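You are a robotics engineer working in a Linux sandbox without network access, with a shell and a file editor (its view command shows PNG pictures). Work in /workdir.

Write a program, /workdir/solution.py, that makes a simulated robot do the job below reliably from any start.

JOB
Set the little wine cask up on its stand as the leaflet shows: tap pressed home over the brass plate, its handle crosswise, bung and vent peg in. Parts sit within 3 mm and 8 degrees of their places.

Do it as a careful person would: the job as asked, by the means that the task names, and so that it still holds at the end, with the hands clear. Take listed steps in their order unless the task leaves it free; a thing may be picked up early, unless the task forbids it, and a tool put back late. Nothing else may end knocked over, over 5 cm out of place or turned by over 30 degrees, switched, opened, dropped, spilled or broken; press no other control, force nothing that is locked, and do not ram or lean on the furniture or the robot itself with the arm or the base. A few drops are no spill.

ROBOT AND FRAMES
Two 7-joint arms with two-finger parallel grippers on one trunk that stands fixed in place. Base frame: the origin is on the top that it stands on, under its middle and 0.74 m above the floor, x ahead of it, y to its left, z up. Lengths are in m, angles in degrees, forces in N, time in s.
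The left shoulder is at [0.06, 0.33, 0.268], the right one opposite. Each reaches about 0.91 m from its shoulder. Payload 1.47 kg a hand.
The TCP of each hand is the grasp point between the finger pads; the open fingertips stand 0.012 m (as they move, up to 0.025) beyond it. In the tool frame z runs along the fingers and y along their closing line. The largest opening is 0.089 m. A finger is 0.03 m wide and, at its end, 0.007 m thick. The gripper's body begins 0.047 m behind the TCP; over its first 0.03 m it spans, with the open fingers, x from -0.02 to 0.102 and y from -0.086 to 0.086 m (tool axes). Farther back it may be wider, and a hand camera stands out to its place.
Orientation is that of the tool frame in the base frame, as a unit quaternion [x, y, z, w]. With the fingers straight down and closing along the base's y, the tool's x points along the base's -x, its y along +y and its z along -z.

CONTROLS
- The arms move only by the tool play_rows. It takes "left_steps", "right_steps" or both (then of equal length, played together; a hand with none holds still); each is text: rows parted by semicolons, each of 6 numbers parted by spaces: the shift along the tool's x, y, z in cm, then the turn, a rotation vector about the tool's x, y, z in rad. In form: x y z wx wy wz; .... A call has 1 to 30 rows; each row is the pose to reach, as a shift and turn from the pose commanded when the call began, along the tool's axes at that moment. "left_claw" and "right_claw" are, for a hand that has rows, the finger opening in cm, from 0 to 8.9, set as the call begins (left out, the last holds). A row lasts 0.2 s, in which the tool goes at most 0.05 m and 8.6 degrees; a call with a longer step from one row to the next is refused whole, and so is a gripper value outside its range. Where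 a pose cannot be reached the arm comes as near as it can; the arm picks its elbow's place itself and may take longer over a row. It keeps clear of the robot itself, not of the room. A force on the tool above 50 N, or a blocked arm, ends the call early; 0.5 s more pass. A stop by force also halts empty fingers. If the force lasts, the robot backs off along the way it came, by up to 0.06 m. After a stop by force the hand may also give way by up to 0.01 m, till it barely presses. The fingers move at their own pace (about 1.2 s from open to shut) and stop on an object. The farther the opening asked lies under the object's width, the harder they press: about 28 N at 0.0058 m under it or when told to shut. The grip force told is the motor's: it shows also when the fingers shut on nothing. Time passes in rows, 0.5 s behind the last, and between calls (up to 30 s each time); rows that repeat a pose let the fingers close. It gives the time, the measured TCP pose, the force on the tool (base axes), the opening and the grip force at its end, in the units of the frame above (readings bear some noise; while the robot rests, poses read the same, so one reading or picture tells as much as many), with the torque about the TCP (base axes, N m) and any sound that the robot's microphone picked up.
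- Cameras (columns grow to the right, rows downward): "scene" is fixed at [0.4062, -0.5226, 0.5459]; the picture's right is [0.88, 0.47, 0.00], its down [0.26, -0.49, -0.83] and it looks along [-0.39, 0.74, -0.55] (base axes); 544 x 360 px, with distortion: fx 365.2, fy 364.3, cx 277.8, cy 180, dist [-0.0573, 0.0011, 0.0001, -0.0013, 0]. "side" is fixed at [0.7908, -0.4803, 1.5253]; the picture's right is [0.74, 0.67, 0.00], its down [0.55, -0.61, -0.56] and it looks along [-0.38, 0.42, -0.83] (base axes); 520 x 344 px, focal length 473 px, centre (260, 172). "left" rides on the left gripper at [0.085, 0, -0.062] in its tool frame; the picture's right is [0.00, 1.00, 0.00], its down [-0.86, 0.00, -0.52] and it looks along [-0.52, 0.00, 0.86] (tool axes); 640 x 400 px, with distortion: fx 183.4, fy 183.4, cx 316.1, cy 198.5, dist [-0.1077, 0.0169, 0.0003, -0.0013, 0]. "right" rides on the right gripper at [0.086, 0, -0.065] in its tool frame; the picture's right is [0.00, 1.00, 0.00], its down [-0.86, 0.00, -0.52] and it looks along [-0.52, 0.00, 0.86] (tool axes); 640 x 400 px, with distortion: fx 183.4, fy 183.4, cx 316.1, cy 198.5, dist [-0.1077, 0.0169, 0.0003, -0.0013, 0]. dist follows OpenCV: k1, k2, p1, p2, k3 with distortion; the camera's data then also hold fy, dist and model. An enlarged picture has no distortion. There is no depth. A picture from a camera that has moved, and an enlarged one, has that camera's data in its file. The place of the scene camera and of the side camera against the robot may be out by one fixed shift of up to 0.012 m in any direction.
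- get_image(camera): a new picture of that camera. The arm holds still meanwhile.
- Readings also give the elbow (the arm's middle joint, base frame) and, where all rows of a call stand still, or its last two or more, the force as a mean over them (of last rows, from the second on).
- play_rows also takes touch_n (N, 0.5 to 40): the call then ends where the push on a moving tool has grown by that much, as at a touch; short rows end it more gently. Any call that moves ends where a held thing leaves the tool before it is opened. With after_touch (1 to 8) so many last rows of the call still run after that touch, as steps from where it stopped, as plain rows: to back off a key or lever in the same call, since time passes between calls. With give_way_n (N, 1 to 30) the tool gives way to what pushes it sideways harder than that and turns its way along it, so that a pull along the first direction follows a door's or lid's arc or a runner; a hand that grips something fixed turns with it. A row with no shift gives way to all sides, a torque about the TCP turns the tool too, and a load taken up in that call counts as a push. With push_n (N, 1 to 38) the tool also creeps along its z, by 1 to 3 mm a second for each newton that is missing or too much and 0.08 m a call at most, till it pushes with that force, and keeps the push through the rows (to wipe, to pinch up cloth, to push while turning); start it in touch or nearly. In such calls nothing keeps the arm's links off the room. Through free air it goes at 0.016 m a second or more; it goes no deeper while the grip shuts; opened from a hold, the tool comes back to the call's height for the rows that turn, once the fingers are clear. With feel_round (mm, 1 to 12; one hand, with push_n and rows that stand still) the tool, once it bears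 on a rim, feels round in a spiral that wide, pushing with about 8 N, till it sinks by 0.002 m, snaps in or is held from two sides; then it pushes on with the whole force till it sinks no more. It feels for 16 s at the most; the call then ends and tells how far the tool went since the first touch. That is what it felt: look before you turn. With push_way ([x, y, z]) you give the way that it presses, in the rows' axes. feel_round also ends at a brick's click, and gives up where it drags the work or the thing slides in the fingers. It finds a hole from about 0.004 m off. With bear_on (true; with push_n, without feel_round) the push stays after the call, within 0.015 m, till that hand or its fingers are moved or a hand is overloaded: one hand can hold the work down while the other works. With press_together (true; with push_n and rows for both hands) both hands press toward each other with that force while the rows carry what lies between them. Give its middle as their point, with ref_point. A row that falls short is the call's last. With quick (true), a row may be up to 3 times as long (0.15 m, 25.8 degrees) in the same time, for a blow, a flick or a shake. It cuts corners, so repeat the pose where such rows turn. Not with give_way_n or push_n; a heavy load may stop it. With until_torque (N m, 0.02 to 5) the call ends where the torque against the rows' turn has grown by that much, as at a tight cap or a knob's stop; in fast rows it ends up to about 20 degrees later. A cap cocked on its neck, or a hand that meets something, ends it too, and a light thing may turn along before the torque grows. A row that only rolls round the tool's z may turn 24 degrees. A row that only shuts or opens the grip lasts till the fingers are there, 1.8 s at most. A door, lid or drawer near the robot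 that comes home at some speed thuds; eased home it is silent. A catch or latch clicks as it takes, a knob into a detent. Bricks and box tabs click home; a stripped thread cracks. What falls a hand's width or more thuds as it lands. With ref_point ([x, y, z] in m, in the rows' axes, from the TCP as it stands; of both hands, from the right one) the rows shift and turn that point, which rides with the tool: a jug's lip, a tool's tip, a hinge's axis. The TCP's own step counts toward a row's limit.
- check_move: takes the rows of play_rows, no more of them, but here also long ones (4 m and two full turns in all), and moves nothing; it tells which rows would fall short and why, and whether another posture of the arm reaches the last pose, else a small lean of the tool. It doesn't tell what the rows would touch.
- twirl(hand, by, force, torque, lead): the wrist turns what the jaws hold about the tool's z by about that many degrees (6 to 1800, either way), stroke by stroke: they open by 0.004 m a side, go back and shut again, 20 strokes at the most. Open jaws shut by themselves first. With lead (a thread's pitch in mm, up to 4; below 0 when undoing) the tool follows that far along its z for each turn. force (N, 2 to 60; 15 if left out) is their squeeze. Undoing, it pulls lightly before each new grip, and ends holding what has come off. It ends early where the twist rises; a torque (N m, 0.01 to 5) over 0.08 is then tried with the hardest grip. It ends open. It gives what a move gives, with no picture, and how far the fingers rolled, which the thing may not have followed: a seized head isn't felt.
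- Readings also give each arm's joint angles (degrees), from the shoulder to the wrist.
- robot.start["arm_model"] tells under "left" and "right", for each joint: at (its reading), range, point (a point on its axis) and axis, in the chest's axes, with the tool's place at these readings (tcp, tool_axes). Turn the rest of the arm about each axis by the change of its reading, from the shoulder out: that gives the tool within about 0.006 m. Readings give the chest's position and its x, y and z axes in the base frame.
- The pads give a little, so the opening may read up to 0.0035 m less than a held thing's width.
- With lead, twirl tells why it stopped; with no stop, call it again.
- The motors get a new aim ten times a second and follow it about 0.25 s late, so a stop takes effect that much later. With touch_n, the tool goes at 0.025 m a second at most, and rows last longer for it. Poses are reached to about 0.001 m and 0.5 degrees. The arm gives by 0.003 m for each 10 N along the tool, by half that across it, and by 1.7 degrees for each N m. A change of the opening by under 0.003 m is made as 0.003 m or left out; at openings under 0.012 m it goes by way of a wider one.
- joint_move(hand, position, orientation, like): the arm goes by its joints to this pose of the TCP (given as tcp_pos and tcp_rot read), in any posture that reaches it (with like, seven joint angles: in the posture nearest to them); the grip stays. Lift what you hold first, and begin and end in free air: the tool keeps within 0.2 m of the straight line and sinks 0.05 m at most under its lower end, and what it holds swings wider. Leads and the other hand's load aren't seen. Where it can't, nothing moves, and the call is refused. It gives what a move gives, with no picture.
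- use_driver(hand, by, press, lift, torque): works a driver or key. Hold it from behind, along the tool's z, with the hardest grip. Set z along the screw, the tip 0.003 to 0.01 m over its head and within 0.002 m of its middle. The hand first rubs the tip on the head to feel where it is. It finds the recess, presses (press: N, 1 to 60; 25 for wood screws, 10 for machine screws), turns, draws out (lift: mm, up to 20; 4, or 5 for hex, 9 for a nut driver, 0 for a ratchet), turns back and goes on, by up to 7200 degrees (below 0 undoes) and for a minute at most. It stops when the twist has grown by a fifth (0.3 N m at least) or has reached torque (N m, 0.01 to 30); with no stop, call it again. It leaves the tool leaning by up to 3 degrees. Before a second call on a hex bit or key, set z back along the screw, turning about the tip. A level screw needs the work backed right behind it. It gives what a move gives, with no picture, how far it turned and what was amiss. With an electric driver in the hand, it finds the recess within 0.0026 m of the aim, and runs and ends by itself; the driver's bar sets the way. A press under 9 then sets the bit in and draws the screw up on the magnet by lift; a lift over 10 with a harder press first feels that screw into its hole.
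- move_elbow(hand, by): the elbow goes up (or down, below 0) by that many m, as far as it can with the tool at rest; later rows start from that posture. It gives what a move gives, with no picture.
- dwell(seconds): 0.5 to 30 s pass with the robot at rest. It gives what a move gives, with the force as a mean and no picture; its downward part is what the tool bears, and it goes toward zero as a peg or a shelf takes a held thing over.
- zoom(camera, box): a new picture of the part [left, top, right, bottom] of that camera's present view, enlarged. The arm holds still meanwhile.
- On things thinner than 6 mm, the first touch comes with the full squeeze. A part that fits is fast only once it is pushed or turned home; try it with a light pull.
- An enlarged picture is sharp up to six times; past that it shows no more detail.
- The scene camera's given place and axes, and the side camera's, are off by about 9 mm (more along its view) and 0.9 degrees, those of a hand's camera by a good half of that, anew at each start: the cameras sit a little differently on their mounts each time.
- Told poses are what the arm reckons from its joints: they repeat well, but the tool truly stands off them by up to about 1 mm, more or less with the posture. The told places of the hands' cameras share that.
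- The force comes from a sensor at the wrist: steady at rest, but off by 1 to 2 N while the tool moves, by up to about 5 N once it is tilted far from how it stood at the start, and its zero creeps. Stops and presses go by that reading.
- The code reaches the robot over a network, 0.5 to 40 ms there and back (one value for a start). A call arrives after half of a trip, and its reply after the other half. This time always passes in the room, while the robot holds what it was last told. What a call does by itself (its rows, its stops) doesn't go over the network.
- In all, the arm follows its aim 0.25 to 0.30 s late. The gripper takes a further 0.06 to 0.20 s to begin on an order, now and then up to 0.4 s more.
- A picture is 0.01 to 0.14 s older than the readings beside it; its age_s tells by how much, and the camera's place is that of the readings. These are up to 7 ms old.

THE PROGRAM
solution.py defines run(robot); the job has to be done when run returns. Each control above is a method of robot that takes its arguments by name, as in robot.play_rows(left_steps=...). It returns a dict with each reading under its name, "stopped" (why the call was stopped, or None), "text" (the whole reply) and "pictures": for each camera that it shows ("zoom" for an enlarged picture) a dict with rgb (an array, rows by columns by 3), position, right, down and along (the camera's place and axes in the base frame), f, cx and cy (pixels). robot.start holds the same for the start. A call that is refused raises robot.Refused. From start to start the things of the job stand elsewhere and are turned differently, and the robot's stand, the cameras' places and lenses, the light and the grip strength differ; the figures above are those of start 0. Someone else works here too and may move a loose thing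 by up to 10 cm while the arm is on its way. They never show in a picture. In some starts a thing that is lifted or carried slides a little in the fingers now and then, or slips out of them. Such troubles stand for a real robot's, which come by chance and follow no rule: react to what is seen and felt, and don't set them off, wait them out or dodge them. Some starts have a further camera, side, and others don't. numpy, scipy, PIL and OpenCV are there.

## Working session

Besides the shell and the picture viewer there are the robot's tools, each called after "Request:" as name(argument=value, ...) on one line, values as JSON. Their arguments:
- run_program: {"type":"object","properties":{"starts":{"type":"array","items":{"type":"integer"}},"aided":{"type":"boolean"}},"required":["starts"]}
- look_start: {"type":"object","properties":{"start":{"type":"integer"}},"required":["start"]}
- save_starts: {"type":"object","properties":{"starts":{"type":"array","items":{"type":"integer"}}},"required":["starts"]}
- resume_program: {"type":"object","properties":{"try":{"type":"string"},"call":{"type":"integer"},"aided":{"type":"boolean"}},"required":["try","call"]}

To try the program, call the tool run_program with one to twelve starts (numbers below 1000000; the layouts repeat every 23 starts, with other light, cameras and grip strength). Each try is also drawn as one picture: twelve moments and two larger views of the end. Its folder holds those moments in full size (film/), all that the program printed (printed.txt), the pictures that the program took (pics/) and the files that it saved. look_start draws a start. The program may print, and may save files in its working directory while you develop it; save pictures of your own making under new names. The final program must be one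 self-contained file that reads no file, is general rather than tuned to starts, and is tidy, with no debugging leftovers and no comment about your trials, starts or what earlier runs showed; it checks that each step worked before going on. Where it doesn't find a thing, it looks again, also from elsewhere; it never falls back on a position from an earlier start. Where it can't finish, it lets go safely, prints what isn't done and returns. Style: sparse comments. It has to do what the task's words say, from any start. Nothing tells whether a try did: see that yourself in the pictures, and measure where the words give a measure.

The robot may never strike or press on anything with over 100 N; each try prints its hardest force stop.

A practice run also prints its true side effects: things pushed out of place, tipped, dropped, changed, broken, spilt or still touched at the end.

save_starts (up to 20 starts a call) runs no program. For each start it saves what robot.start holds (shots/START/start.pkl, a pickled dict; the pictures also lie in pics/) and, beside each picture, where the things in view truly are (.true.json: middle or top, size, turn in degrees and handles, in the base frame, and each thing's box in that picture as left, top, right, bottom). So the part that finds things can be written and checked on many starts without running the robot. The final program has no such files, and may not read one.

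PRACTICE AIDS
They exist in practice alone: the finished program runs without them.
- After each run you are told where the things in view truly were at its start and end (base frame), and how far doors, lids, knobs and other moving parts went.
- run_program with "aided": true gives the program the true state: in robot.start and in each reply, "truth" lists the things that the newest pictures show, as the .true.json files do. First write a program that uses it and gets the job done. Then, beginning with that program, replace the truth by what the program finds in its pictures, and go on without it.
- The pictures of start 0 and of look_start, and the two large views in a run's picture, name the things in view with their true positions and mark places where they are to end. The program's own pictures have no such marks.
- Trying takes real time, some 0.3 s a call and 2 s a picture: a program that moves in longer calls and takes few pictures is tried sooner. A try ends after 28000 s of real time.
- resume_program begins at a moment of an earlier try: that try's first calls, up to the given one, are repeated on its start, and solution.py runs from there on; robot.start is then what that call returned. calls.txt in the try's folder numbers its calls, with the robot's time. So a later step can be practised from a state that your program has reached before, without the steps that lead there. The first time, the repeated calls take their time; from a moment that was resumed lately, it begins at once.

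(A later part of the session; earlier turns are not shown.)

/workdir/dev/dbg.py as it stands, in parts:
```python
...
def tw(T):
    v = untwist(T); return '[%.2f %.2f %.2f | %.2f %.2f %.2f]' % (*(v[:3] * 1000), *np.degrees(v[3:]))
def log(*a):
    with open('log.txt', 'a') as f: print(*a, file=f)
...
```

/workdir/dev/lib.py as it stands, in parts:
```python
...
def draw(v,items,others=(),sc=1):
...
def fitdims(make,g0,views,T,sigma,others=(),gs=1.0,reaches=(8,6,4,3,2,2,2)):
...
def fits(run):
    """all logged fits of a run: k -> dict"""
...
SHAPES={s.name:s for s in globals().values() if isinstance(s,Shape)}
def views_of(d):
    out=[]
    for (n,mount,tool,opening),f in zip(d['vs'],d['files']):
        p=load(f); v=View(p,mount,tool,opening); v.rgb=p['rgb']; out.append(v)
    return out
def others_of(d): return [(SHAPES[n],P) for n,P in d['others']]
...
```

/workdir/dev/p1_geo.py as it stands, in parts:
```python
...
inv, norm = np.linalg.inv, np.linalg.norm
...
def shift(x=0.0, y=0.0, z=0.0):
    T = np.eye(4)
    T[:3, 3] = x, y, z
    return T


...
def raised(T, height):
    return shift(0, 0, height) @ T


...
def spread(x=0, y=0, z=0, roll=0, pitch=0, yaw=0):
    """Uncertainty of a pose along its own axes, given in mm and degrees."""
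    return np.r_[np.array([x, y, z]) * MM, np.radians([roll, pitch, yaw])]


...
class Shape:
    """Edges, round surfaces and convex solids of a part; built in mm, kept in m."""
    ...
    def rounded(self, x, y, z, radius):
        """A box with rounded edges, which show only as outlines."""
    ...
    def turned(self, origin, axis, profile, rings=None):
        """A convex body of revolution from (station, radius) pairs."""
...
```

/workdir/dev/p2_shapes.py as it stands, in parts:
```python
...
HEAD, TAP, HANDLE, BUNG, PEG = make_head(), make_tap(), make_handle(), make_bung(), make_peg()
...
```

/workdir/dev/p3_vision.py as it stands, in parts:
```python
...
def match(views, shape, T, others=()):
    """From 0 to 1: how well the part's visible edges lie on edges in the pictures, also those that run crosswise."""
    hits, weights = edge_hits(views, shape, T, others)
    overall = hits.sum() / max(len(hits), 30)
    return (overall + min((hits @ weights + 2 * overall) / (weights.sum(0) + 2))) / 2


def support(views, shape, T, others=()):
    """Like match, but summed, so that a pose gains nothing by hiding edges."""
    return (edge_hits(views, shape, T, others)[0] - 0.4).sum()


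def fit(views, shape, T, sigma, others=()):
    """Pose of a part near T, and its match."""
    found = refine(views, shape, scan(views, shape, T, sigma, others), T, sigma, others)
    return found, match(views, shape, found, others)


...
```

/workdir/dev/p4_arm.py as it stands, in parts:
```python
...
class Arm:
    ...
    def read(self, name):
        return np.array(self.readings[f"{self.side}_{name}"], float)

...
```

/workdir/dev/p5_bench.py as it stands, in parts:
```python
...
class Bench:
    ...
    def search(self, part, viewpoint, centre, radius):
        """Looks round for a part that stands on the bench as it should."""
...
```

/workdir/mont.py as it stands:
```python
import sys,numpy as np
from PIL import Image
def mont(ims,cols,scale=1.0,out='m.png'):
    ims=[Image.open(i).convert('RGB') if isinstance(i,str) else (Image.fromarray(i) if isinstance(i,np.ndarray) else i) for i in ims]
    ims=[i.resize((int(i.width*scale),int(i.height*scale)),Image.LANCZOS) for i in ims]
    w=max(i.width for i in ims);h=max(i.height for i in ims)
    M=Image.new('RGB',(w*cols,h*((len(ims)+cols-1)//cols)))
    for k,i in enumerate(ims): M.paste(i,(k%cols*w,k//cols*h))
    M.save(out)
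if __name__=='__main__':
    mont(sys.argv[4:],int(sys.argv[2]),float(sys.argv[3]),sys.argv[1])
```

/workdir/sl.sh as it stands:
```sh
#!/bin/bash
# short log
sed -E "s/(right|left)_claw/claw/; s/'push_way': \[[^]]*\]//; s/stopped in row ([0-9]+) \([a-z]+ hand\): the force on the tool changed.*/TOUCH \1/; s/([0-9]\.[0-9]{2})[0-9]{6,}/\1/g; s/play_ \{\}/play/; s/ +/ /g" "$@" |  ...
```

```bash
cd /workdir; awk '/#19[0-9] t=/{f=1} f' runs/031_start107/log.txt | head -60 | ./sl.sh | cut -c1-185; cd runs/031_start106; python3 ../../mont.py ../../m.png 2 1 v420.jpg v429.jpg v431.jpg v435.jpg 2>&1 | tail -2; ls v4[12]*.jpg
```

```text
 #190 t=274.4 l play (176.1 377.8 71.9 | yaw 80.37 tilt 163.78) F [-0.3 0.4 0.6] M [-0.02 -0.05 0.01] op 28.7/0N 
 #191 t=276.1 l play_ {'touch_n': 5} (175.8 377.7 46.9 | yaw 80.19 tilt 163.87) F [-0.3 0.1 0.9] M [ 0.02 -0.04 0.01] op 28.7/0N 
 #192 t=277.5 l play_ {'claw': 0} (176.1 377.8 47.0 | yaw 80.28 tilt 163.88) F [0.4 0.4 0.8] M [ 0.02 -0.07 0.03] op 18.2/28N 
 EXC #193 left play_rows (175.7 377.4 71.6 | yaw 80.18 tilt 164.12) the tap left the fingers | stopped in row 9 (left hand): the held thing left the tool; the commanded pose is now the 
!! insert_tap the tap left the fingers
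 #194 t=280.9 r play (209.6 0.5 100.3 | yaw -91.35 tilt 170.58) F [0.5 0.1 0. ] M [-0.01 0.08 0.03] op 64.4/0N 
 #195 t=282.7 r play (209.7 0.4 200.2 | yaw -91.35 tilt 170.58) F [0.5 0. 0.3] M [-0.01 0.07 0.02] op 64.4/0N 
!! set_tap the tap left the fingers
== after set_tap #195 saddle [0.37 -1.04 -0.48 | -0.42 -0.28 0.01] saddle [-0.15 -1.31 -0.37 | -0.13 -0.14 -0.29] rail [-1.63 -0.23 -1.02 | -0.52 -0.01 -0.12] cask [0.26 0.62 0.46 | 0.3
>> set_up tap #195
>> find tap #195
 #196 t=283.6 r play (210.0 0.4 224.8 | yaw -91.36 tilt 170.66) F [ 0.3 -0.3 -0.3] M [0.06 0.04 0.02] op 64.4/0N 
 #197 t=286.8 r joint {} (330.0 -150.0 250.5 | yaw -0.00 tilt 179.74) F [ 0.5 -0.1 0.5] M [0.02 0.08 0.01] op 64.4/0N [ 18. -31. 13. 141. 7. 69. 27.]
 #198 t=288.5 l play_ {'claw': 6.0} (175.8 377.3 71.4 | yaw 80.19 tilt 164.03) F [-0.2 0.2 0.4] M [ 0. -0.02 0. ] op 60.1/0N 
 #199 t=290.8 l play (175.5 377.6 220.7 | yaw 80.18 tilt 163.96) F [-0.2 0. 0.5] M [ 0.03 -0.04 0.01] op 60.1/0N 
 #200 t=292.7 l joint {} (193.9 345.5 219.7 | yaw -0.11 tilt 179.89) F [-0.1 0.2 0. ] M [-0.01 0. 0. ] op 60.1/0N [ 55. -50. -30. 153. 157. -74. -139.]
 #201 t=293.9 l play (193.6 345.2 167.3 | yaw -0.23 tilt 179.84) F [-0.2 0.1 0.2] M [-0.01 -0.02 0. ] op 60.1/0N 
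 #203 t=295.2 l play (193.6 345.3 219.8 | yaw -0.11 tilt 179.89) F [-0.1 0.1 -0.3] M [ 0. -0.01 0. ] op 60.1/0N 
 #204 t=296.4 l joint {} (223.7 394.8 220.1 | yaw 45.28 tilt 179.68) F [-0.2 -0.3 0. ] M [ 0.04 -0.02 0. ] op 60.1/0N [ 40. -41. -36. 146. 156. -70. -115.]
 #205 t=297.6 l play (223.2 394.4 167.4 | yaw 45.03 tilt 180.00) F [-0.3 0. 0.1] M [ 0. -0.04 0. ] op 60.1/0N 
 #207 t=298.9 l play (223.4 394.9 219.9 | yaw 45.03 tilt 179.84) F [-0.1 0.1 -0.1] M [-0.01 -0.01 -0.01] op 60.1/0N 
 #208 t=300.7 l joint {} (223.3 295.6 219.6 | yaw -45.28 tilt 179.77) F [ 0. -0.1 -0.1] M [ 0.03 0. -0.01] op 60.1/0N [ 80. -46. -38. 149. 153. -73. -165.]
 #209 t=301.8 l play (223.7 295.8 167.1 | yaw -45.13 tilt 179.74) F [-0.2 0.2 0. ] M [-0.02 -0.02 0.01] op 60.1/0N 
 tumbled tap views [202, 206, 210] spot [173.95 345.35 16.68] r 45 -> (174.2 365.7 29.8 | yaw 83.92 tilt 3.35) x-axis [ 0.11 0.99 -0.04] m 0.87 17.3s
 #211 t=320.4 l play (223.4 296.0 220.5 | yaw -45.13 tilt 179.66) F [0. 0.1 0. ] M [-0.02 0. -0.01] op 60.1/0N 
 #212 t=321.9 l joint {} (192.4 345.0 231.4 | yaw 0.34 tilt 179.77) F [ 0.1 -0.1 0.1] M [ 0.02 0.02 -0.01] op 60.1/0N [ 55. -51. -28. 152. 158. -76. -138.]
 #214 t=323.2 l joint {} (222.0 395.2 219.9 | yaw 45.03 tilt 179.74) F [-0.2 0. 0. ] M [ 0.01 -0.03 -0.01] op 60.1/0N [ 40. -41. -36. 147. 156. -70. -115.]
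 #215 t=324.6 l play (222.2 395.0 150.9 | yaw 44.77 tilt 179.74) F [ 0.2 -0.2 -0.1] M [ 0.04 0.03 -0.01] op 60.1/0N 
 #217 t=326.1 l play (221.4 394.6 220.1 | yaw 44.77 tilt 179.68) F [0. 0.1 0. ] M [-0.02 0.01 -0.01] op 60.1/0N 
 #218 t=327.9 l joint {} (221.6 295.7 220.0 | yaw -45.28 tilt 179.89) F [0.2 0. 0. ] M [ 0. 0.04 -0.01] op 60.1/0N [ 80. -47. -37. 149. 153. -73. -164.]
 #219 t=329.2 l play (222.3 295.7 151.0 | yaw -45.03 tilt 179.84) F [0.1 0.1 0.2] M [0. 0.01 0. ] op 60.1/0N 
 tumbled tap views [213, 216, 220] spot [172.43 345.44 0.51] r 21 -> (174.5 365.3 30.6 | yaw 83.88 tilt 2.77) x-axis [ 0.11 0.99 -0.04] m 0.90 16.6s
>> pick_up tap #220
 plan left part (174.5 365.3 30.6 | yaw 83.88 tilt 2.77) tool (188.9 344.1 43.5 | yaw -6.84 tilt 161.60) w 58 station (295.2 291.9 9.0 | yaw -45.00 tilt 90.00) tool (289.3 314.2 26.0 | 
 #221 t=356.0 l play_ {'claw': 6.60} (222.3 295.7 151.3 | yaw -45.03 tilt 180.00) F [0. 0. 0.] M [0.01 0.01 0. ] op 66.0/0N 
 #222 t=357.4 l play (221.9 296.2 220.3 | yaw -45.18 tilt 179.89) F [ 0. 0. -0.1] M [ 0.01 0. -0.01] op 66.0/0N 
 #223 t=362.8 l joint {} (289.1 314.1 220.1 | yaw -135.23 tilt 109.97) F [-0.8 0.3 4.4] M [ 0.43 -0.48 0.1 ] op 66.0/0N [108. -77. -94. 113. 170. -92. 79.]
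 #224 t=364.8 l play (289.2 314.2 83.6 | yaw -135.73 tilt 109.92) F [-0.8 0.2 4.4] M [ 0.43 -0.49 0.11] op 66.0/0N 
 #225 t=366.7 l play (289.1 314.3 220.5 | yaw -135.65 tilt 110.10) F [-0.8 0.2 4.1] M [ 0.39 -0.44 0.09] op 66.0/0N 
 #226 t=372.1 l joint {} (188.8 343.7 219.7 | yaw -6.84 tilt 161.68) F [-0.3 0. 0.6] M [ 0. -0.06 0. ] op 66.0/0N [ 65. -36. -48. 145. 162. -78. -153.]
 #227 t=374.1 l play (188.7 344.4 83.9 | yaw -6.73 tilt 161.57) F [-0.2 0.2 0.6] M [-0.02 -0.05 0.01] op 66.0/0N 
 see v228 tap (174.3 366.0 30.3 | yaw 84.17 tilt 2.88) m 0.90 moved [0.64 0.19 -0.33 | -0.27 -0.09 0.29] fit111
 #229 t=375.2 l play (188.6 344.5 63.7 | yaw -6.36 tilt 161.90) F [-0.3 0.1 0.5] M [-0.01 -0.05 0.01] op 66.0/0N 
 #230 t=376.7 l play_ {'touch_n': 5} (188.8 344.5 43.6 | yaw -6.36 tilt 161.90) F [-0.2 0. 0.5] M [ 0. -0.05 0. ] op 66.0/0N 
 #231 t=378.1 l play_ {'claw': 0} (189.0 344.6 43.4 | yaw -6.36 tilt 161.90) F [-0.1 0.1 0.8] M [ 0.01 -0.04 0. ] op 57.8/27N 
 #232 t=380.5 l play_ {'touch_n': 15} (188.7 344.6 68.1 | yaw -6.36 tilt 162.01) F [-0.3 0. -0.3] M [ 0. -0.05 -0.01] op 57.8/27N 
>> set_down #232
 #233 t=382.7 l play (189.0 344.9 220.2 | yaw -6.36 tilt 162.01) F [-0.3 -0.2 -0.2] M [ 0.03 -0.06 -0.02] op 57.8/27N 
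 EXC #233 left joint_move (189.0 344.9 220.2 | yaw -6.36 tilt 162.01) the left arm refused: it found no way there; nothing moved | None 
!! set_down the left arm refused: it found no way there; nothing moved
!! set_up the left arm refused: it found no way there; nothing moved
>> put_back #233
 #234 t=383.8 l joint {} (188.8 344.6 220.2 | yaw -6.36 tilt 161.90) F [-0.3 -0.1 -0.3] M [ 0.01 -0.05 -0.01] op 57.8/27N [ 65. -36. -48. 146. 162. -78. -152.]
 #235 t=385.8 l play (188.3 345.2 83.2 | yaw -6.24 tilt 161.90) F [-0.2 0.1 0.2] M [-0.02 -0.06 0. ] op 57.8/27N 
 #236 t=389.6 l play_ {'touch_n': 4} (189.1 344.7 43.5 | yaw -6.36 tilt 161.90) F [-0.3 -0.3 0.8] M [-0.01 -0.05 0.01] op 57.8/26N TOUCH 15
 #237 t=390.7 l play_ {'claw': 6.60} (189.1 344.7 43.5 | yaw -6.36 tilt 161.90) F [-0.2 0.1 0.5] M [-0.01 -0.05 0. ] op 66.0/0N 
 #238 t=391.9 l play (204.7 345.0 90.6 | yaw -6.24 tilt 162.01) F [-0.4 -0.2 0.2] M [ 0.03 -0.05 -0.01] op 66.0/0N 
>> set_up tap #238
>> find tap #238
 #239 t=393.1 l play_ {'claw': 6.0} (204.7 345.1 90.6 | yaw -6.24 tilt 162.01) F [-0.4 -0.1 0.3] M [ 0.02 -0.06 -0.01] op 60.1/0N 
v412.jpg
v414.jpg
v415.jpg
v420.jpg
v429.jpg
```

View /workdir/m.png

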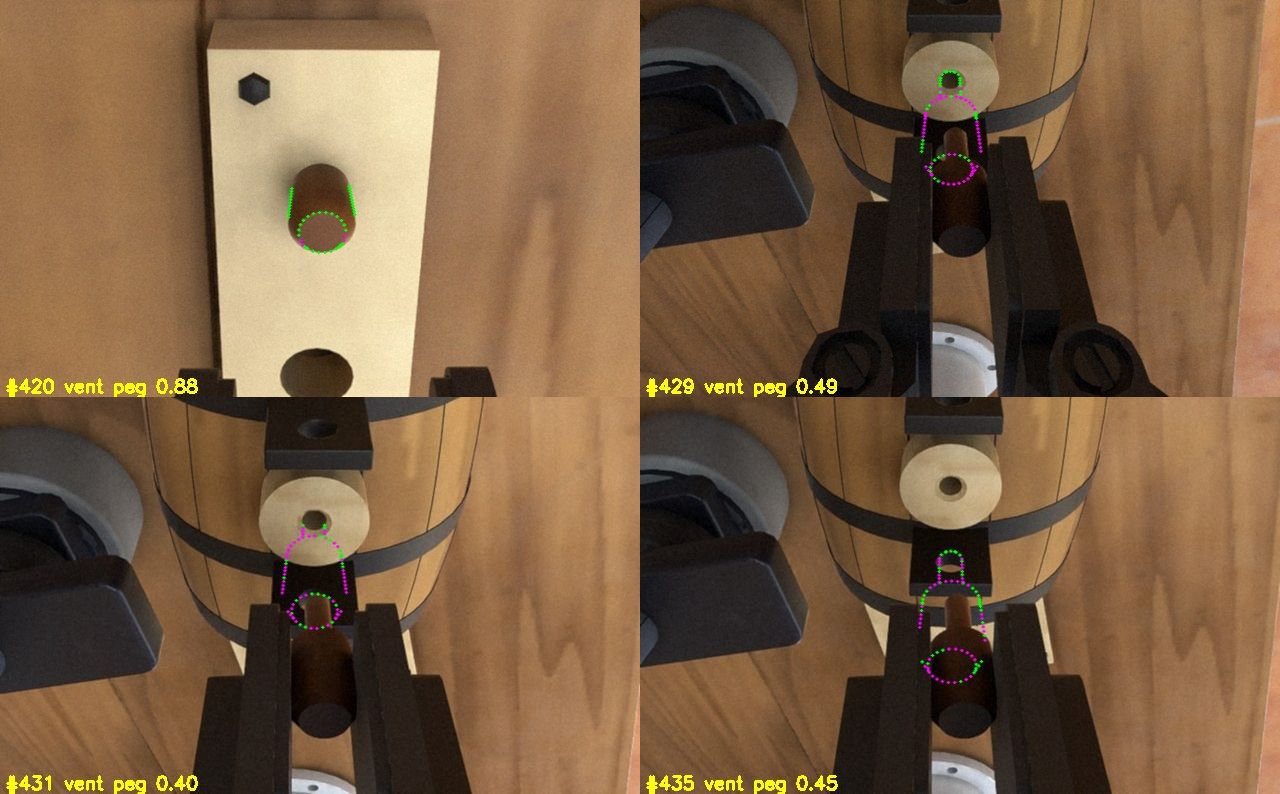

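```bash
cd /workdir/dev; cat lib.py off.py; ls ../runs/031_start106 | head -20; ls ../runs/031_start106/pics | head; du -sh ../runs
```

```text
import sys,json,glob,os,time
sys.path.insert(0,'/workdir')
from mont import mont
for _f in ('p1_geo','p2_shapes','p3_vision','p4_arm'): exec(compile(open(f'/workdir/dev/{_f}.py').read(),_f,'exec'))
np.set_printoptions(precision=4,suppress=True,linewidth=150)
def load(f):
    d=json.load(open(f[:-4]+'.json')); d['rgb']=cv2.imread(f)[:,:,::-1].copy(); return d
CAM={'left':(0.085,-0.062),'right':(0.086,-0.065)}
def vw(f,mount,opening=None,hand='right'):
    v=View(load(f),mount); v.rgb=load(f)['rgb']
    if opening is not None:
        C=shift(CAM[hand][0],0,CAM[hand][1]); C[:3,:3]=np.array([[0,1,0],[-.857,0,-.515],[-.515,0,.857]]).T
        v.tool=v.told@inv(C); v.hand=[(make_gripper(opening),v.tool)]
    return v
def draw(v,items,others=(),sc=1):
    im=cv2.resize(v.rgb,None,fx=sc,fy=sc,interpolation=cv2.INTER_CUBIC)
    for s,T in items:
        uv,n=v.trace(s,T,others)[:2]
        if not len(uv): continue
        o,st=v.nearest_edges(uv,n,2)
        for u,a,b in zip(uv,o,st):
            cv2.circle(im,tuple(int(round(((c+0.5)*sc-0.5)*16)) for c in u),16,(0,255,0) if abs(a)<1.2 and b>.3 else (255,0,255),-1,cv2.LINE_AA,4)
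    return im
def fmt(T): return '(%.1f %.1f %.1f | yaw %.2f tilt %.2f)'%(*(T[:3,3]*1000),bearing(T),tilt(T))
def fitdims(make,g0,views,T,sigma,others=(),gs=1.0,reaches=(8,6,4,3,2,2,2)):
    g=np.array(g0,float); g0=g.copy(); T0=T
    for reach in reaches:
        s=make(g); rows=[]
        alts=[make(g+np.eye(len(g))[k]*1e-3) for k in range(len(g))]
        for v in views:
            eye=apply(inv(T),v.pose[:3,3]); P,D=s.edges(eye)
            uv,n,part=v.trace(s,T,others)
            if not len(uv): continue
            alluv=v.project(apply(T,P)); idx=[np.argmin(norm(alluv-u,axis=1)) for u in uv]
            Jg=[]
            for a in alts:
                Q=a.edges(eye)[0]
                Jg.append(((v.project(apply(T,Q[idx]))-uv)*n).sum(1)/1e-3*gs if len(Q)==len(P) else np.zeros(len(uv)))
            rows.append(np.column_stack([*v.nearest_edges(uv,n,reach),np.einsum('ni,nij->nj',n,part)*sigma,np.array(Jg).T]))
        rows=np.vstack(rows); o,st,J=rows[:,0],rows[:,1],rows[:,2:]; x=np.zeros(J.shape[1])
        so=np.r_[np.divide(untwist(inv(T0)@T),sigma,out=np.zeros(6),where=sigma>0),(g-g0)/gs]
        for wd in (1,.6,.4,.4):
            w=st**2/(1+((o-J@x)/(wd*reach))**2)**2
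            x=np.linalg.solve(J.T@(J*w[:,None])+np.eye(len(x)),J.T@(w*o)-so)
        T=T@twist(x[:6]*sigma); g=g+x[6:]*gs
    return g,T
import pickle
def fits(run):
    """all logged fits of a run: k -> dict"""
    calls=[l.split() for l in open(f'{run}/calls.txt')]
    ns=[int(c[0]) for c in calls if c[-1] in('zoom','get_image')]
    files=sorted(f for f in glob.glob(f'{run}/pics/*.png') if not os.path.basename(f).startswith('000'))
    assert len(ns)==len(files),(len(ns),len(files))
    fn=dict(zip(ns,files)); out={}
    with open(f'{run}/fits.pkl','rb') as f:
        while True:
            try: k,vs,name,T,sigma,others,found,m=pickle.load(f)
            except EOFError: break
            out[k]=dict(k=k,vs=vs,name=name,T=T,sigma=sigma,others=others,found=found,m=m,files=[fn.get(v[0]) for v in vs])
    return out
SHAPES={s.name:s for s in globals().values() if isinstance(s,Shape)}
def views_of(d):
    out=[]
    for (n,mount,tool,opening),f in zip(d['vs'],d['files']):
        p=load(f); v=View(p,mount,tool,opening); v.rgb=p['rgb']; out.append(v)
    return out
def others_of(d): return [(SHAPES[n],P) for n,P in d['others']]
def tw(T):
    v = untwist(T); return '[%.2f %.2f %.2f | %.2f %.2f %.2f]' % (*(v[:3] * 1000), *np.degrees(v[3:]))
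"""offline harness: the job's state from a run, without a robot"""
import os, pickle, time, glob, sys
os.environ['OMP_NUM_THREADS'] = os.environ['OPENBLAS_NUM_THREADS'] = '1'
_src = ''.join(open(f).read() for f in sorted(glob.glob('/workdir/dev/p[1-9]_*.py')))
exec(compile(_src, 'sol', 'exec'))
_n = [0]
exec(open('/workdir/dev/res.py').read())
np.set_printoptions(precision=2, suppress=True, linewidth=200)
def fmt(T): return '(%.1f %.1f %.1f | yaw %.0f tilt %.0f)' % (*(T[:3, 3] * 1000), bearing(T), tilt(T))
class Fake: start = {}
def state(run, n):
    start = int(run.split('start')[1].split('_')[0])
    return resume(Fake, start % 23, '/workdir/runs/' + run, n)
calls.txt
film
film.png
fits.pkl
log.txt
pics
printed.txt
solution.py
state173.pkl
state195.pkl
state217.pkl
state240.pkl
state251.pkl
state306.pkl
state314.pkl
state350.pkl
state412.pkl
state431.pkl
state435.pkl
state48.pkl
000_left.json
000_left.png
000_right.json
000_right.png
000_scene.json
000_scene.png
000_side.json
000_side.png
004_right.json
004_right.png
2.5G	../runs
```

```bash
cd /workdir/dev; cat > k5.py <<'E'
from lib import *
import re
def held(run,name):
    F=fits(run); out=[]
    for l in open(run+'/log.txt'):
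        m=re.match(r'\s+(see|MISS) v(\d+) held %s .* fit(\d+)'%name,l)
        if m: out.append(F[int(m[3])])
    return out
def tone(v,mode):
    im=np.asarray(v.rgb,np.float32)
    if mode=='lin': pass
    elif mode=='sqrt': im=2*np.sqrt(110*(im+10))
    elif mode=='log': im=140*np.log(im+30)
    elif mode=='log15': im=120*np.log(im+15)
    v.image=cv2.GaussianBlur(im,(0,0),0.8); v._maps=None
name=sys.argv[1]; shape=SHAPES[name]
for run in sorted(sum([glob.glob('../runs/%s_start*'%a) for a in sys.argv[2:]],[])):
    try: H=held(run,name)
    except Exception as e: print(run,e); continue
    if not H: continue
    d=H[0]; V=views_of(d); O=others_of(d); s=run[8:]
    for mode in ('lin','sqrt','log','log15'):
        tone(V[0],mode)
        R=[fit(V,shape,raised(d['T'],-sl),d['sigma'],O) for sl in (0,.005,.01,.015)]
        R=[((d['T'][2,3]-T[2,3])*1000,m,support(V,shape,T,O)) for T,m in R]
        b=max(R,key=lambda r:r[2]); rest=[r for r in R if abs(r[0]-b[0])>2.5]
        s+=' | %s %4.1f m%.2f s%3.0f/%3.0f'%(mode,*b,max([r[2] for r in rest],default=-99))
    print(s,flush=True)
E
python3 k5.py "vent peg" 021 027 031
```

```text
027_start101 | lin -0.3 m0.77 s 33/  3 | sqrt  0.2 m0.78 s 34/  6 | log  0.2 m0.78 s 34/ 11 | log15 -0.2 m0.79 s 34/ 16
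031_start102 | lin  0.7 m0.68 s 25/ -3 | sqrt  0.2 m0.70 s 27/  3 | log  0.3 m0.70 s 27/  6 | log15  0.3 m0.71 s 27/  8
031_start103 | lin  0.2 m0.83 s 33/  4 | sqrt  0.7 m0.83 s 34/ 12 | log  0.7 m0.84 s 34/ 13 | log15  0.8 m0.84 s 34/ 12
031_start104 | lin  0.3 m0.81 s 35/ -2 | sqrt  0.2 m0.80 s 34/  3 | log  0.2 m0.82 s 36/  6 | log15  0.3 m0.82 s 36/  9
031_start105 | lin  0.9 m0.82 s 35/  6 | sqrt  1.0 m0.81 s 34/  9 | log  1.0 m0.82 s 35/ 13 | log15  1.7 m0.83 s 35/ 13
031_start106 | lin 20.2 m0.42 s  2/ -4 | sqrt 19.8 m0.49 s  9/  5 | log 19.8 m0.54 s 13/ 10 | log15 19.7 m0.58 s 16/ 13
031_start108 | lin  0.7 m0.69 s 28/ -1 | sqrt  0.8 m0.68 s 27/  4 | log  0.9 m0.68 s 27/  6 | log15  0.9 m0.67 s 27/  9
031_start109 | lin -0.2 m0.84 s 38/  8 | sqrt -0.2 m0.84 s 38/ 11 | log -0.2 m0.84 s 38/ 14 | log15 -0.2 m0.84 s 38/ 15
031_start110 | lin  0.2 m0.83 s 36/  6 | sqrt  0.2 m0.84 s 35/  4 | log  0.2 m0.83 s 35/  7 | log15  0.2 m0.83 s 35/  8
031_start111 | lin  1.2 m0.71 s 27/  0 | sqrt  1.2 m0.73 s 29/  5 | log  1.2 m0.75 s 31/  8 | log15  0.6 m0.76 s 31/ 10
031_start112 | lin  0.8 m0.77 s 31/  4 | sqrt  0.2 m0.78 s 31/ 10 | log  0.3 m0.77 s 32/  9 | log15  0.3 m0.78 s 32/ 12
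031_start113 | lin  0.9 m0.83 s 35/  2 | sqrt  0.9 m0.85 s 36/  2 | log  0.9 m0.85 s 37/  7 | log15  1.0 m0.85 s 36/ 13
```

```bash
cd /workdir/dev; cat > k6.py <<'E'
exec(open('k5.py').read().split("name=sys.argv")[0])
ims=[]
for run in ('031_start106','031_start103'):
    d=held('../runs/'+run,'vent peg')[0]; V=views_of(d); O=others_of(d)
    V[0].rgb=(255*(V[0].rgb/255.)**0.55).astype(np.uint8)
    T,m=fit(V,PEG,d['T'],d['sigma'],O); print(tw(inv(d['T'])@T),m,tw(inv(V[0].tool)@d['T']),V[0].opening)
    ims+=[draw(V[0],[(PEG,d['T'])],O,2)[100:700,340:940],draw(V[0],[(PEG,T)],O,2)[100:700,340:940]]
cv2.imwrite('../m.png',np.vstack([np.hstack(ims[:2]),np.hstack(ims[2:])])[:,:,::-1])
E
python3 k6.py
```

```text
[0.26 -0.21 -0.21 | 0.05 -0.62 0.00] 0.313325779923734 [0.22 -0.00 27.80 | -180.00 0.00 -0.08] 0.0128
[-0.07 -0.12 -0.17 | -0.22 -0.19 -0.00] 0.8336153203218623 [0.44 0.00 27.78 | -180.00 0.00 0.08] 0.0127
```

View /workdir/m.png

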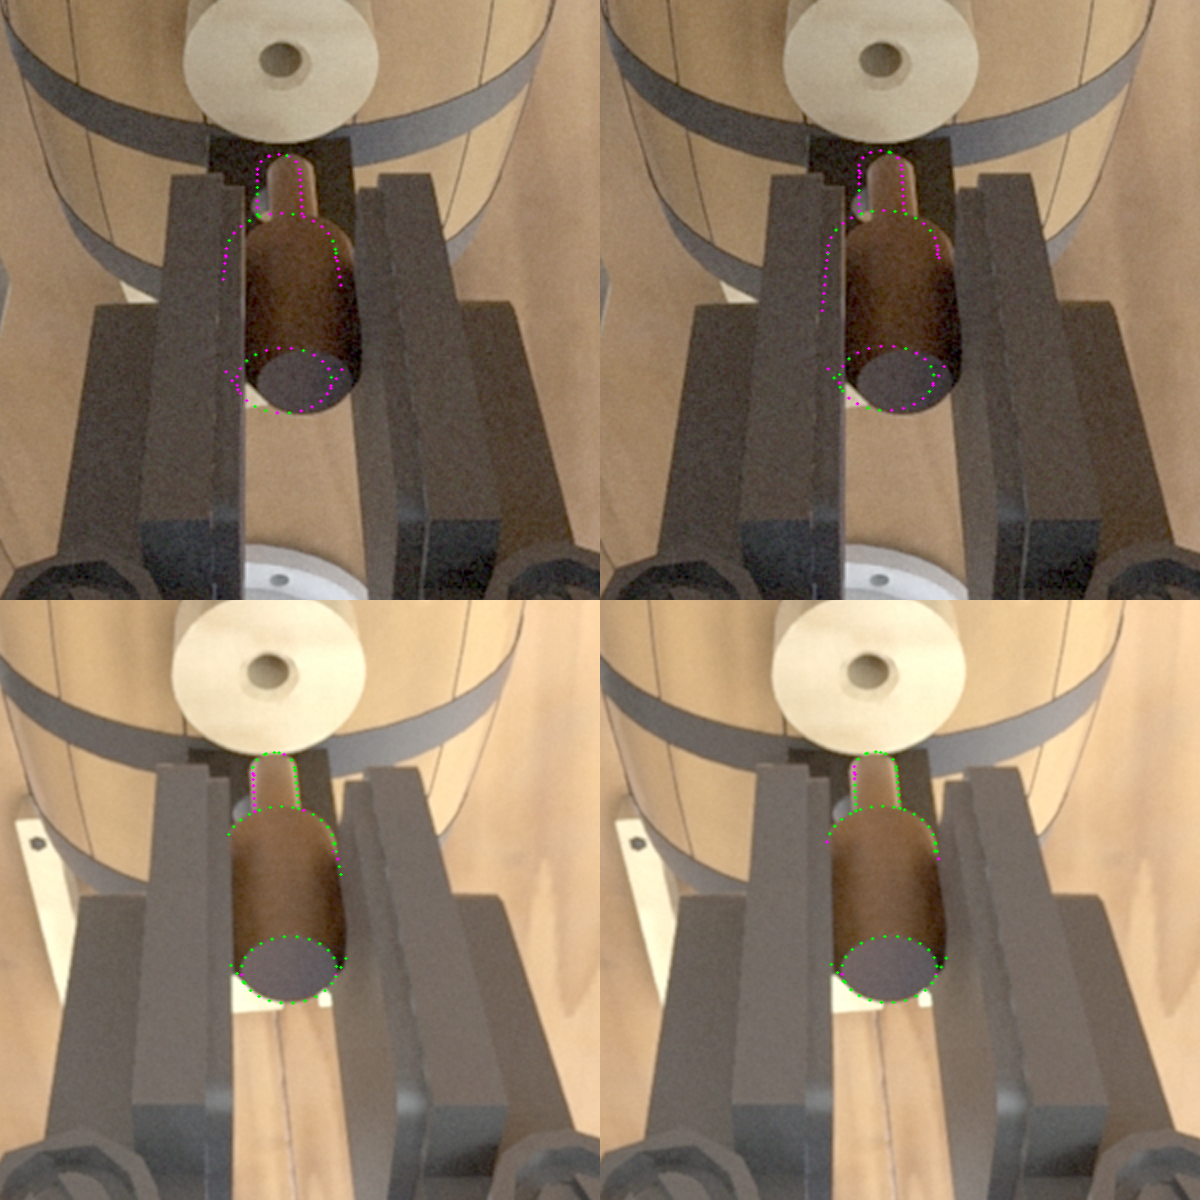

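```bash
cd /workdir; grep -E "mount|held (tap|handle|bung)" runs/031_start106/log.txt | ./sl.sh | cut -c1-170; echo; for r in runs/031_start*; do echo $r $(grep mount $r/log.txt | sed -E 's/.*mount (\[[^]]*\]).*misfit/\1/' ) ; done;  for r in runs/031_start*; do echo $r; for p in saddle rail cask tap handle bung "vent peg"; do grep -m1 "held $p" $r/log.txt | sed -E 's/.*held ([a-z ]*) \(.*\) m ([0-9.]*) moved \[([^|]*)\|.*/\1 \2 [\3]/' | tr '\n' ' '; done; echo; done
```

```text
 mount [-2.02 -3.26 -6.31 | 0.34 -0.62 -0.34] (168.0 109.0 0.0 | yaw 77.36 tilt 0.00) misfit 0.20
 mount [-3.71 -2.40 -3.89 | 0.28 -0.41 -0.21] (168.1 108.5 0.0 | yaw 78.56 tilt 0.00) misfit 0.23
 see v280 held tap (192.2 205.6 85.1 | yaw 76.33 tilt 1.02) m 0.80 moved [-0.65 -1.53 -0.31 | 1.07 -0.13 -1.09] fit152
 see v334 held handle (185.6 178.3 130.8 | yaw 78.27 tilt 0.95) m 0.86 moved [-0.85 -1.69 -1.29 | 0.61 -1.21 0.29] fit215
 see v336 held handle (183.8 178.7 116.5 | yaw 77.82 tilt 0.77) m 0.79 moved [-0.07 0.13 0.23 | -0.05 0.39 0.03] fit223
 see v346 held handle (183.6 177.9 97.5 | yaw 78.03 tilt 0.32) m 0.83 moved [-0.15 -0.12 -0.43 | 0.12 -0.23 0.05] fit224
 see v367 held bung (164.6 84.7 187.9 | yaw 78.30 tilt 0.83) m 0.67 moved [-0.12 -1.36 -0.36 | 0.19 -0.06 -0.00] fit228
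 see v369 held bung (163.2 85.2 173.0 | yaw 78.23 tilt 0.84) m 0.61 moved [0.46 -0.17 0.71 | 0.06 0.24 -0.00] fit236
 see v375 held bung (163.2 84.7 167.3 | yaw 78.23 tilt 0.46) m 0.65 moved [0.16 -0.08 0.18 | 0.03 -0.06 0.00] fit237
 see v380 held bung (162.9 84.6 187.9 | yaw 78.39 tilt 0.32) m 0.70 moved [-0.52 0.04 -0.72 | -0.03 -0.16 0.00] fit238
 see v382 held bung (163.1 84.4 172.8 | yaw 78.23 tilt 0.37) m 0.65 moved [0.19 0.03 0.53 | 0.01 0.17 0.00] fit242
 see v390 held bung (162.8 83.5 165.1 | yaw 78.39 tilt 0.34) m 0.66 moved [-0.12 0.27 -0.13 | -0.09 -0.09 -0.00] fit243

runs/031_start102 [2.12 -0.31 -4.87 | -0.06 -0.35 -0.23] 0.28 [2.29 4.29 -0.49 | -0.01 -0.18 -0.11] 0.18
runs/031_start103 [2.73 3.30 -6.63 | 0.15 -0.23 -0.17] 0.21 [-7.30 3.11 4.98 | -0.17 -0.25 -0.10] 0.19
runs/031_start104 [5.05 -1.76 -4.91 | 0.13 -0.27 -0.23] 0.23 [-2.51 0.51 -5.63 | 0.07 -0.14 -0.08] 0.12
runs/031_start105 [-0.79 0.67 -1.30 | -0.26 -0.23 -0.18] 0.33 [-2.34 4.08 -7.89 | 0.65 -0.28 -0.17] 0.26
runs/031_start106 [-2.02 -3.26 -6.31 | 0.34 -0.62 -0.34] 0.20 [-3.71 -2.40 -3.89 | 0.28 -0.41 -0.21] 0.23
runs/031_start107 [1.38 0.43 -2.80 | 0.27 0.54 0.27] 0.49 [-0.70 -0.24 8.71 | -0.19 0.11 0.08] 0.29
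runs/031_start108 [-1.48 1.41 1.21 | 0.32 -0.46 -0.25] 0.15 [0.95 -3.21 5.90 | 0.21 0.36 0.24] 0.17
runs/031_start109 [0.76 -0.91 -13.08 | -0.10 -0.06 -0.04] 0.13 [-2.82 -7.08 3.74 | -0.03 -0.11 -0.07] 0.14
runs/031_start110 [-1.77 0.60 -2.86 | 0.18 -0.23 -0.12] 0.23 [-4.62 1.59 0.95 | -0.03 0.24 0.21] 0.26
runs/031_start111 [0.31 -0.19 1.71 | 0.13 -0.07 -0.03] 0.13 [-3.29 -2.00 -15.04 | -0.22 0.06 0.06] 0.15
runs/031_start112 [-3.78 1.89 -1.86 | 0.01 -0.05 -0.01] 0.13 [-1.89 1.00 7.93 | -0.58 -0.04 -0.01] 0.14
runs/031_start113 [-1.47 -1.43 -2.76 | 0.22 0.28 0.17] 0.23 [-3.67 2.51 0.17 | -0.08 -0.12 -0.05] 0.21
runs/031_start102
saddle 0.91 [0.15 0.37 -0.62 ] rail 0.87 [-0.54 0.28 -0.43 ] cask 0.90 [0.50 -0.10 0.02 ] tap 0.69 [0.40 0.86 -0.48 ] handle 0.74 [-1.34 0.52 -1.94 ] bung 0.72 [-0.25 0.87 -0.26 ] vent peg 0.68 [0.09 0.54 -0.73 ] 
runs/031_start103
saddle 0.92 [-0.33 0.11 -0.64 ] rail 0.84 [-0.25 0.37 -0.91 ] cask 0.89 [0.36 -0.33 -0.14 ] tap 0.87 [0.04 -0.13 -0.07 ] handle 0.80 [-0.75 -0.25 -0.89 ] bung 0.87 [0.16 -0.00 -0.25 ] vent peg 0.83 [-0.07 -0.12 -0.17 ] 
runs/031_start104
saddle 0.91 [0.40 -0.47 -4.45 ] rail 0.83 [-0.03 -0.72 -3.83 ] cask 0.91 [-0.72 -0.30 -0.10 ] tap 0.91 [-0.15 -0.10 -0.20 ] handle 0.82 [-1.13 -0.63 -1.12 ] bung 0.87 [0.23 -0.34 1.12 ] vent peg 0.81 [0.65 -0.17 -0.27 ] 
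runs/031_start105
saddle 0.87 [0.07 0.01 -0.85 ] rail 0.87 [-0.35 -0.26 -0.28 ] cask 0.90 [-0.00 -0.35 0.29 ] tap 0.92 [0.47 0.05 -0.34 ] handle 0.83 [-0.36 -0.05 -1.00 ] bung 0.91 [0.10 -0.19 -0.40 ] vent peg 0.82 [-0.43 -0.16 -0.94 ] 
runs/031_start106
saddle 0.85 [0.09 -0.12 0.35 ] rail 0.89 [-0.13 0.37 -0.76 ] cask 0.90 [0.70 0.10 0.12 ] tap 0.80 [-0.65 -1.53 -0.31 ] handle 0.86 [-0.85 -1.69 -1.29 ] bung 0.67 [-0.12 -1.36 -0.36 ] vent peg 0.49 [4.14 -0.31 -16.20 ] 
runs/031_start107
saddle 0.93 [-0.10 0.56 -0.94 ] rail 0.86 [-0.88 0.96 0.03 ] cask 0.91 [0.81 0.40 0.13 ] 
runs/031_start108
saddle 0.89 [-0.14 0.38 -7.02 ] rail 0.88 [-0.15 0.57 -0.18 ] cask 0.88 [0.73 0.17 0.63 ] tap 0.87 [0.27 -0.11 -0.40 ] handle 0.77 [-0.25 -0.02 -1.04 ] bung 0.85 [-0.49 -0.03 -0.39 ] vent peg 0.69 [-0.63 -0.28 -0.75 ] 
runs/031_start109
saddle 0.92 [-0.24 0.26 -7.05 ] rail 0.88 [-0.83 0.24 -0.43 ] cask 0.91 [0.42 -0.20 0.39 ] tap 0.85 [0.21 0.68 0.22 ] handle 0.84 [-1.28 0.31 -1.02 ] bung 0.86 [-0.39 0.53 0.10 ] vent peg 0.84 [0.22 0.30 0.19 ] 
runs/031_start110
saddle 0.85 [-0.64 -0.42 -1.14 ] rail 0.89 [-0.10 -0.37 -0.46 ] cask 0.90 [-0.41 0.19 0.25 ] tap 0.73 [-0.46 -1.03 -0.16 ] handle 0.82 [-0.28 -0.44 -0.35 ] bung 0.82 [-0.01 -0.55 0.12 ] vent peg 0.83 [-0.23 -0.62 -0.17 ] 
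runs/031_start111
saddle 0.94 [-0.08 -0.05 -0.64 ] rail 0.94 [-0.42 -0.24 0.08 ] cask 0.88 [0.05 -0.19 0.32 ] tap 0.82 [-0.30 0.35 -0.28 ] handle 0.81 [-0.73 0.33 -1.06 ] bung 0.87 [-0.02 0.45 -0.36 ] vent peg 0.71 [-0.59 0.30 -1.19 ] 
runs/031_start112
saddle 0.90 [-0.08 -0.03 -1.08 ] rail 0.87 [-0.61 -0.11 -0.38 ] cask 0.86 [0.20 -0.07 0.18 ] tap 0.88 [-0.09 -0.17 -0.05 ] handle 0.82 [-0.66 -0.19 -0.83 ] bung 0.88 [-0.37 -0.30 -0.39 ] vent peg 0.77 [-0.22 -0.34 -0.80 ] 
runs/031_start113
saddle 0.91 [0.07 0.18 -0.59 ] rail 0.95 [-0.62 0.02 0.12 ] cask 0.92 [0.07 0.03 0.03 ] tap 0.86 [-0.43 0.16 0.24 ] handle 0.79 [-0.86 -0.13 -0.55 ] bung 0.86 [-0.74 -0.10 -0.22 ] vent peg 0.83 [-0.23 -0.30 -0.87 ] 
```

```bash
cd /workdir; cat > dev/k7.py <<'E'
import re,glob,sys,numpy as np
name=sys.argv[1]
for run in sorted(sum([glob.glob('runs/%s_start*'%a) for a in sys.argv[2:]],[])):
    L=open(run+'/log.txt').read().split('\n')
    ix=[i for i,l in enumerate(L) if 'held '+name in l]
    if len(ix)<3: continue
    F=[]
    for l in L[ix[1]+1:ix[2]]:
        m=re.search(r'yaw (\S+) .* F \[([^\]]*)\]',l)
        if m: F.append(np.array(m[2].split(),float)); yaw=np.radians(float(m[1]))
    F=np.array(F)-F[0]; d=np.array([np.cos(yaw),np.sin(yaw)])
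    print(run[8:],'along',np.round(F[1:,:2]@d,1),'side',np.round(F[1:,:2]@[-d[1],d[0]],1),'z',np.round(F[1:,2].max(),1))
E
python3 dev/k7.py handle 021 027 031; python3 dev/k7.py "vent peg" 031;  python3 dev/k7.py "bung" 031
```

```text
_start101 along [ 0.  -0.1 -0.5 -0.5 -0.3 -2.  -1.  -0.8] side [-0.2  0.1 -0.8 -0.3 -0.3 -0.4 -0.1 -0.1] z 0.9
_start102 along [-0.2 -0.1 -1.2 -1.1 -1.2] side [-0.1 -0.2 -0.9 -0.7 -0.1] z 1.5
_start103 along [ 0.2  0.1  0.5 -0.   0.1  0.3  0.1  0.1] side [-0.1 -0.2 -0.   0.2  0.3  0.1  0.2  0.2] z 0.3
_start104 along [-0.1  0.2 -0.5 -0.5 -0.5 -1.9 -1.7 -0.9] side [-0.   0.2 -0.3 -0.4 -0.2  0.1  0.1 -0.3] z 0.8
_start105 along [ 0.1 -0.1 -0.3 -1.1 -0.5 -0.4 -0.1 -0.4] side [ 0.   0.3 -0.2  0.   0.1  0.3  0.4 -0. ] z 0.3
_start106 along [ 0.   0.1 -0.1 -0.2 -0.2 -0.2 -0.2 -1.8] side [ 0.   0.2 -0.   0.1  0.1  0.2  0.3 -0.4] z 0.8
_start108 along [ 0.1  0.   0.2  0.1 -0.1 -0.7 -0.7  0.1] side [ 0.   0.   0.2  0.3  0.3 -0.1 -0.1  0.2] z 0.1
_start109 along [-0.2 -0.3 -1.3 -0.8 -0.2  0.  -1.9 -1.9] side [ 0.4  0.1  0.1  0.2 -0.1 -0.4 -0.2 -0.2] z 1.0
_start110 along [ 0.1  0.1 -0.5 -1.7 -1.1 -1.5 -1.9 -1.3] side [ 0.1 -0.  -0.4 -0.3 -0.2 -0.  -0.  -0.3] z 0.8
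_start111 along [ 0.1 -0.1 -0.  -0.2 -0.3 -0.5 -0.5 -0.8] side [-0.   0.2 -0.1 -0.1  0.1  0.1 -0.1 -0.2] z 0.4
_start112 along [-0.  -0.4 -0.1 -0.3 -0.  -0.4 -1.8 -0.8] side [-0.3 -0.3  0.1 -0.1  0.1 -0.5  0.5 -0.1] z 0.5
_start113 along [ 0.  -0.1 -0.1 -0.2 -0.3 -0.2 -0.4 -0.3] side [ 0.1  0.1  0.   0.   0.1 -0.1 -0.  -0. ] z -0.1
_start102 along [0.2 0.3 0.2 0.3 0.  0.7 0.5] side [ 0.4 -0.1  0.3  0.1  0.2  0.1  0.1] z 0.5
_start103 along [ 0.1  0.1  0.3  0.2 -0.2 -0.2 -0.1] side [-0.2  0.  -0.7 -0.5 -0.3 -0.5 -0.4] z 0.1
_start104 along [-0.3 -0.3 -0.3 -0.4 -0.3  0.1 -0.3] side [0.1 0.  0.1 0.2 0.2 0.3 0. ] z 0.3
_start105 along [ 0.1  0.   0.1  0.3  0.2  0.3 -0.1] side [ 0.  -0.4 -0.1  0.1 -0.  -0.2 -0.1] z 0.1
_start106 along [0.2 0.3] side [ 0.  -0.4] z -0.1
_start108 along [ 0.   0.  -0.8 -0.2 -0.3 -0.3 -0.2] side [ 0.  -0.2 -0.3 -0.2  0.1 -0.  -0.1] z -0.1
_start109 along [ 0.   0.   0.1  0.2 -0.   0.1  0. ] side [-0.1 -0.1  0.  -0.1 -0.2 -0.2  0. ] z 0.7
_start110 along [ 0.   0.1 -0.  -0.1  0.2  0.2  0.1] side [0.1 0.3 0.2 0.3 0.2 0.2 0.3] z 0.1
_start111 along [ 0.1 -0.3 -1.5 -1.2 -1.2 -0.6 -0.8] side [0.2 0.  0.3 0.  0.  0.  0. ] z 0.4
_start112 along [ 0.2  0.1 -0.1 -0.  -0.1  0.2 -0.2] side [-0.3  0.1  0.5  0.1  0.1  0.1  0.5] z 0.4
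_start113 along [-0.3 -0.3 -0.5 -0.6 -0.6 -0.6 -0.7] side [-0.3 -0.1 -0.3 -0.2 -0.2 -0.1 -0.3] z 0.0
_start102 along [-0.3 -0.3  0.1  0.4  1.  -0.9] side [0.  0.  0.3 0.9 1.5 0.1] z 8.5
_start103 along [0.1 0.5 0.6 0.4 1.1 1.7 0.2] side [0.2 0.2 0.1 0.2 0.5 0.6 0.1] z 8.8
_start104 along [ 0.2 -0.2  0.2  0.3 -0.1 -0.3 -0.3] side [-0.  -0.3 -0.3  0.2  0.8  0.4  0.1] z 8.8
_start105 along [-0.1  0.1  0.9  1.4  1.3  1.  -0.2] side [0.2 0.2 0.4 0.7 1.1 1.2 0. ] z 9.3
_start106 along [ 0.   1.   1.7 -0.1] side [ 0.   0.3  0.7 -0.2] z 8.1
_start108 along [-0.1 -0.1  0.1  0.4  1.4  0.2] side [-0.4 -0.5 -0.2 -0.1  0.1 -0.1] z 8.9
_start109 along [-0.2 -0.8 -0.5 -0.3 -0.5  0.1 -1.7] side [ 0.3 -0.   0.1  0.  -0.4  0.1 -1.6] z 10.1
_start110 along [-0.1  1.4  1.6  1.6  2.2  0.3] side [0.  0.3 0.5 0.1 0.3 0.1] z 9.4
_start111 along [-0.  -0.1  0.9  1.1  1.  -0. ] side [-0.1 -0.2  0.1  0.7  0.4 -0.4] z 8.9
_start112 along [ 0.  -0.3  0.4  0.9  1.1  1.1 -0.1] side [ 0.  -0.2 -0.   0.1  0.1  0.2 -0.9] z 8.8
_start113 along [-0.1 -0.2  0.7  0.4  1.6 -0.1] side [ 0.  -0.3  0.3  0.1  0.7  0.1] z 10.3
```

```bash
cd /workdir/dev; cat > k8.py <<'E'
exec(open('k5.py').read().split("name=sys.argv")[0])
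def make(g):
    s = Shape("handle", 1.5)
    s.rounded((-g[0], g[0]), (-g[1], g[1]), (4, g[2]), g[3])
    s.turned((0, 0, 0), Z, [(0, g[4]), (g[7], g[4])])
    s.turned((0, 0, 0), Z, [(-g[6], g[5]-1), (-g[6]+1.2, g[5]), (0, g[5])], rings=[0])
    return s
g0=[4,15,20,1.7,7,4.7,16,4]; G=[]; ims=[]
for run in sorted(glob.glob('../runs/031_start*')):
    H=held(run,'handle')
    if not H: continue
    d=H[0]; V=views_of(d); O=others_of(d)
    T=d['T']@shift(0,(inv(d['T'])@d['found'])[1,3],0)
    g,T2=fitdims(make,g0,V,T,spread(.3,.5,.3,.5,1,.5),O,gs=0.5,reaches=(5,4,3,2,2))
    print(run[8:],g.round(2),tw(inv(T)@T2),'%.2f'%match(V,make(g),T2,O)); G.append(g)
    if len(ims)<4: ims.append(draw(V[0],[(HANDLE,d['found'])],O,2)[100:700,340:940])
print(np.mean(G,0).round(2))
cv2.imwrite('../m.png',np.vstack([np.hstack(ims[:2]),np.hstack(ims[2:])])[:,:,::-1])
E
python3 k8.py
```

```text
031_start102 [ 3.9  14.76 19.93  1.86  7.07  4.7  16.15  4.13] [0.19 0.11 -0.14 | -0.28 -0.24 -0.10] 0.91
031_start103 [ 3.79 15.   19.99  1.82  7.05  4.7  16.06  4.15] [-0.00 -0.03 0.05 | 0.11 -0.29 0.17] 0.87
031_start104 [ 3.78 14.71 20.06  1.93  7.02  4.7  16.01  4.07] [-0.09 0.02 0.11 | 0.18 -0.34 0.03] 0.92
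031_start105 [ 3.83 15.   19.95  1.8   7.08  4.7  16.17  3.97] [0.18 -0.01 -0.12 | 0.04 -0.16 0.02] 0.88
031_start106 [ 3.83 16.16 19.95  1.73  7.08  4.7  16.1   4.09] [0.18 -1.45 -0.03 | 0.28 -0.07 0.48] 0.85
031_start108 [ 3.79 15.   20.    1.83  7.12  4.7  16.26  4.12] [0.29 0.02 -0.25 | -0.05 -0.20 -0.01] 0.83
031_start109 [ 3.74 14.8  20.16  1.91  7.01  4.7  16.02  4.03] [-0.07 0.02 0.13 | -0.23 -0.42 0.03] 0.91
031_start110 [ 3.79 14.82 20.12  1.89  7.11  4.7  16.07  4.07] [-0.02 0.05 0.06 | 0.38 -0.37 0.43] 0.91
031_start111 [ 3.84 14.77 20.    1.89  7.05  4.7  16.07  4.07] [0.09 -0.01 -0.06 | -0.42 -0.23 -0.17] 0.89
031_start112 [ 3.81 15.   20.    1.81  7.04  4.7  16.1   4.12] [0.04 -0.04 0.01 | -0.23 -0.32 -0.08] 0.92
031_start113 [ 3.69 15.   20.16  1.87  7.01  4.7  16.08  4.12] [-0.20 -0.02 0.25 | -0.05 -0.64 0.02] 0.88
[ 3.8  15.   20.03  1.85  7.06  4.7  16.1   4.09]
```

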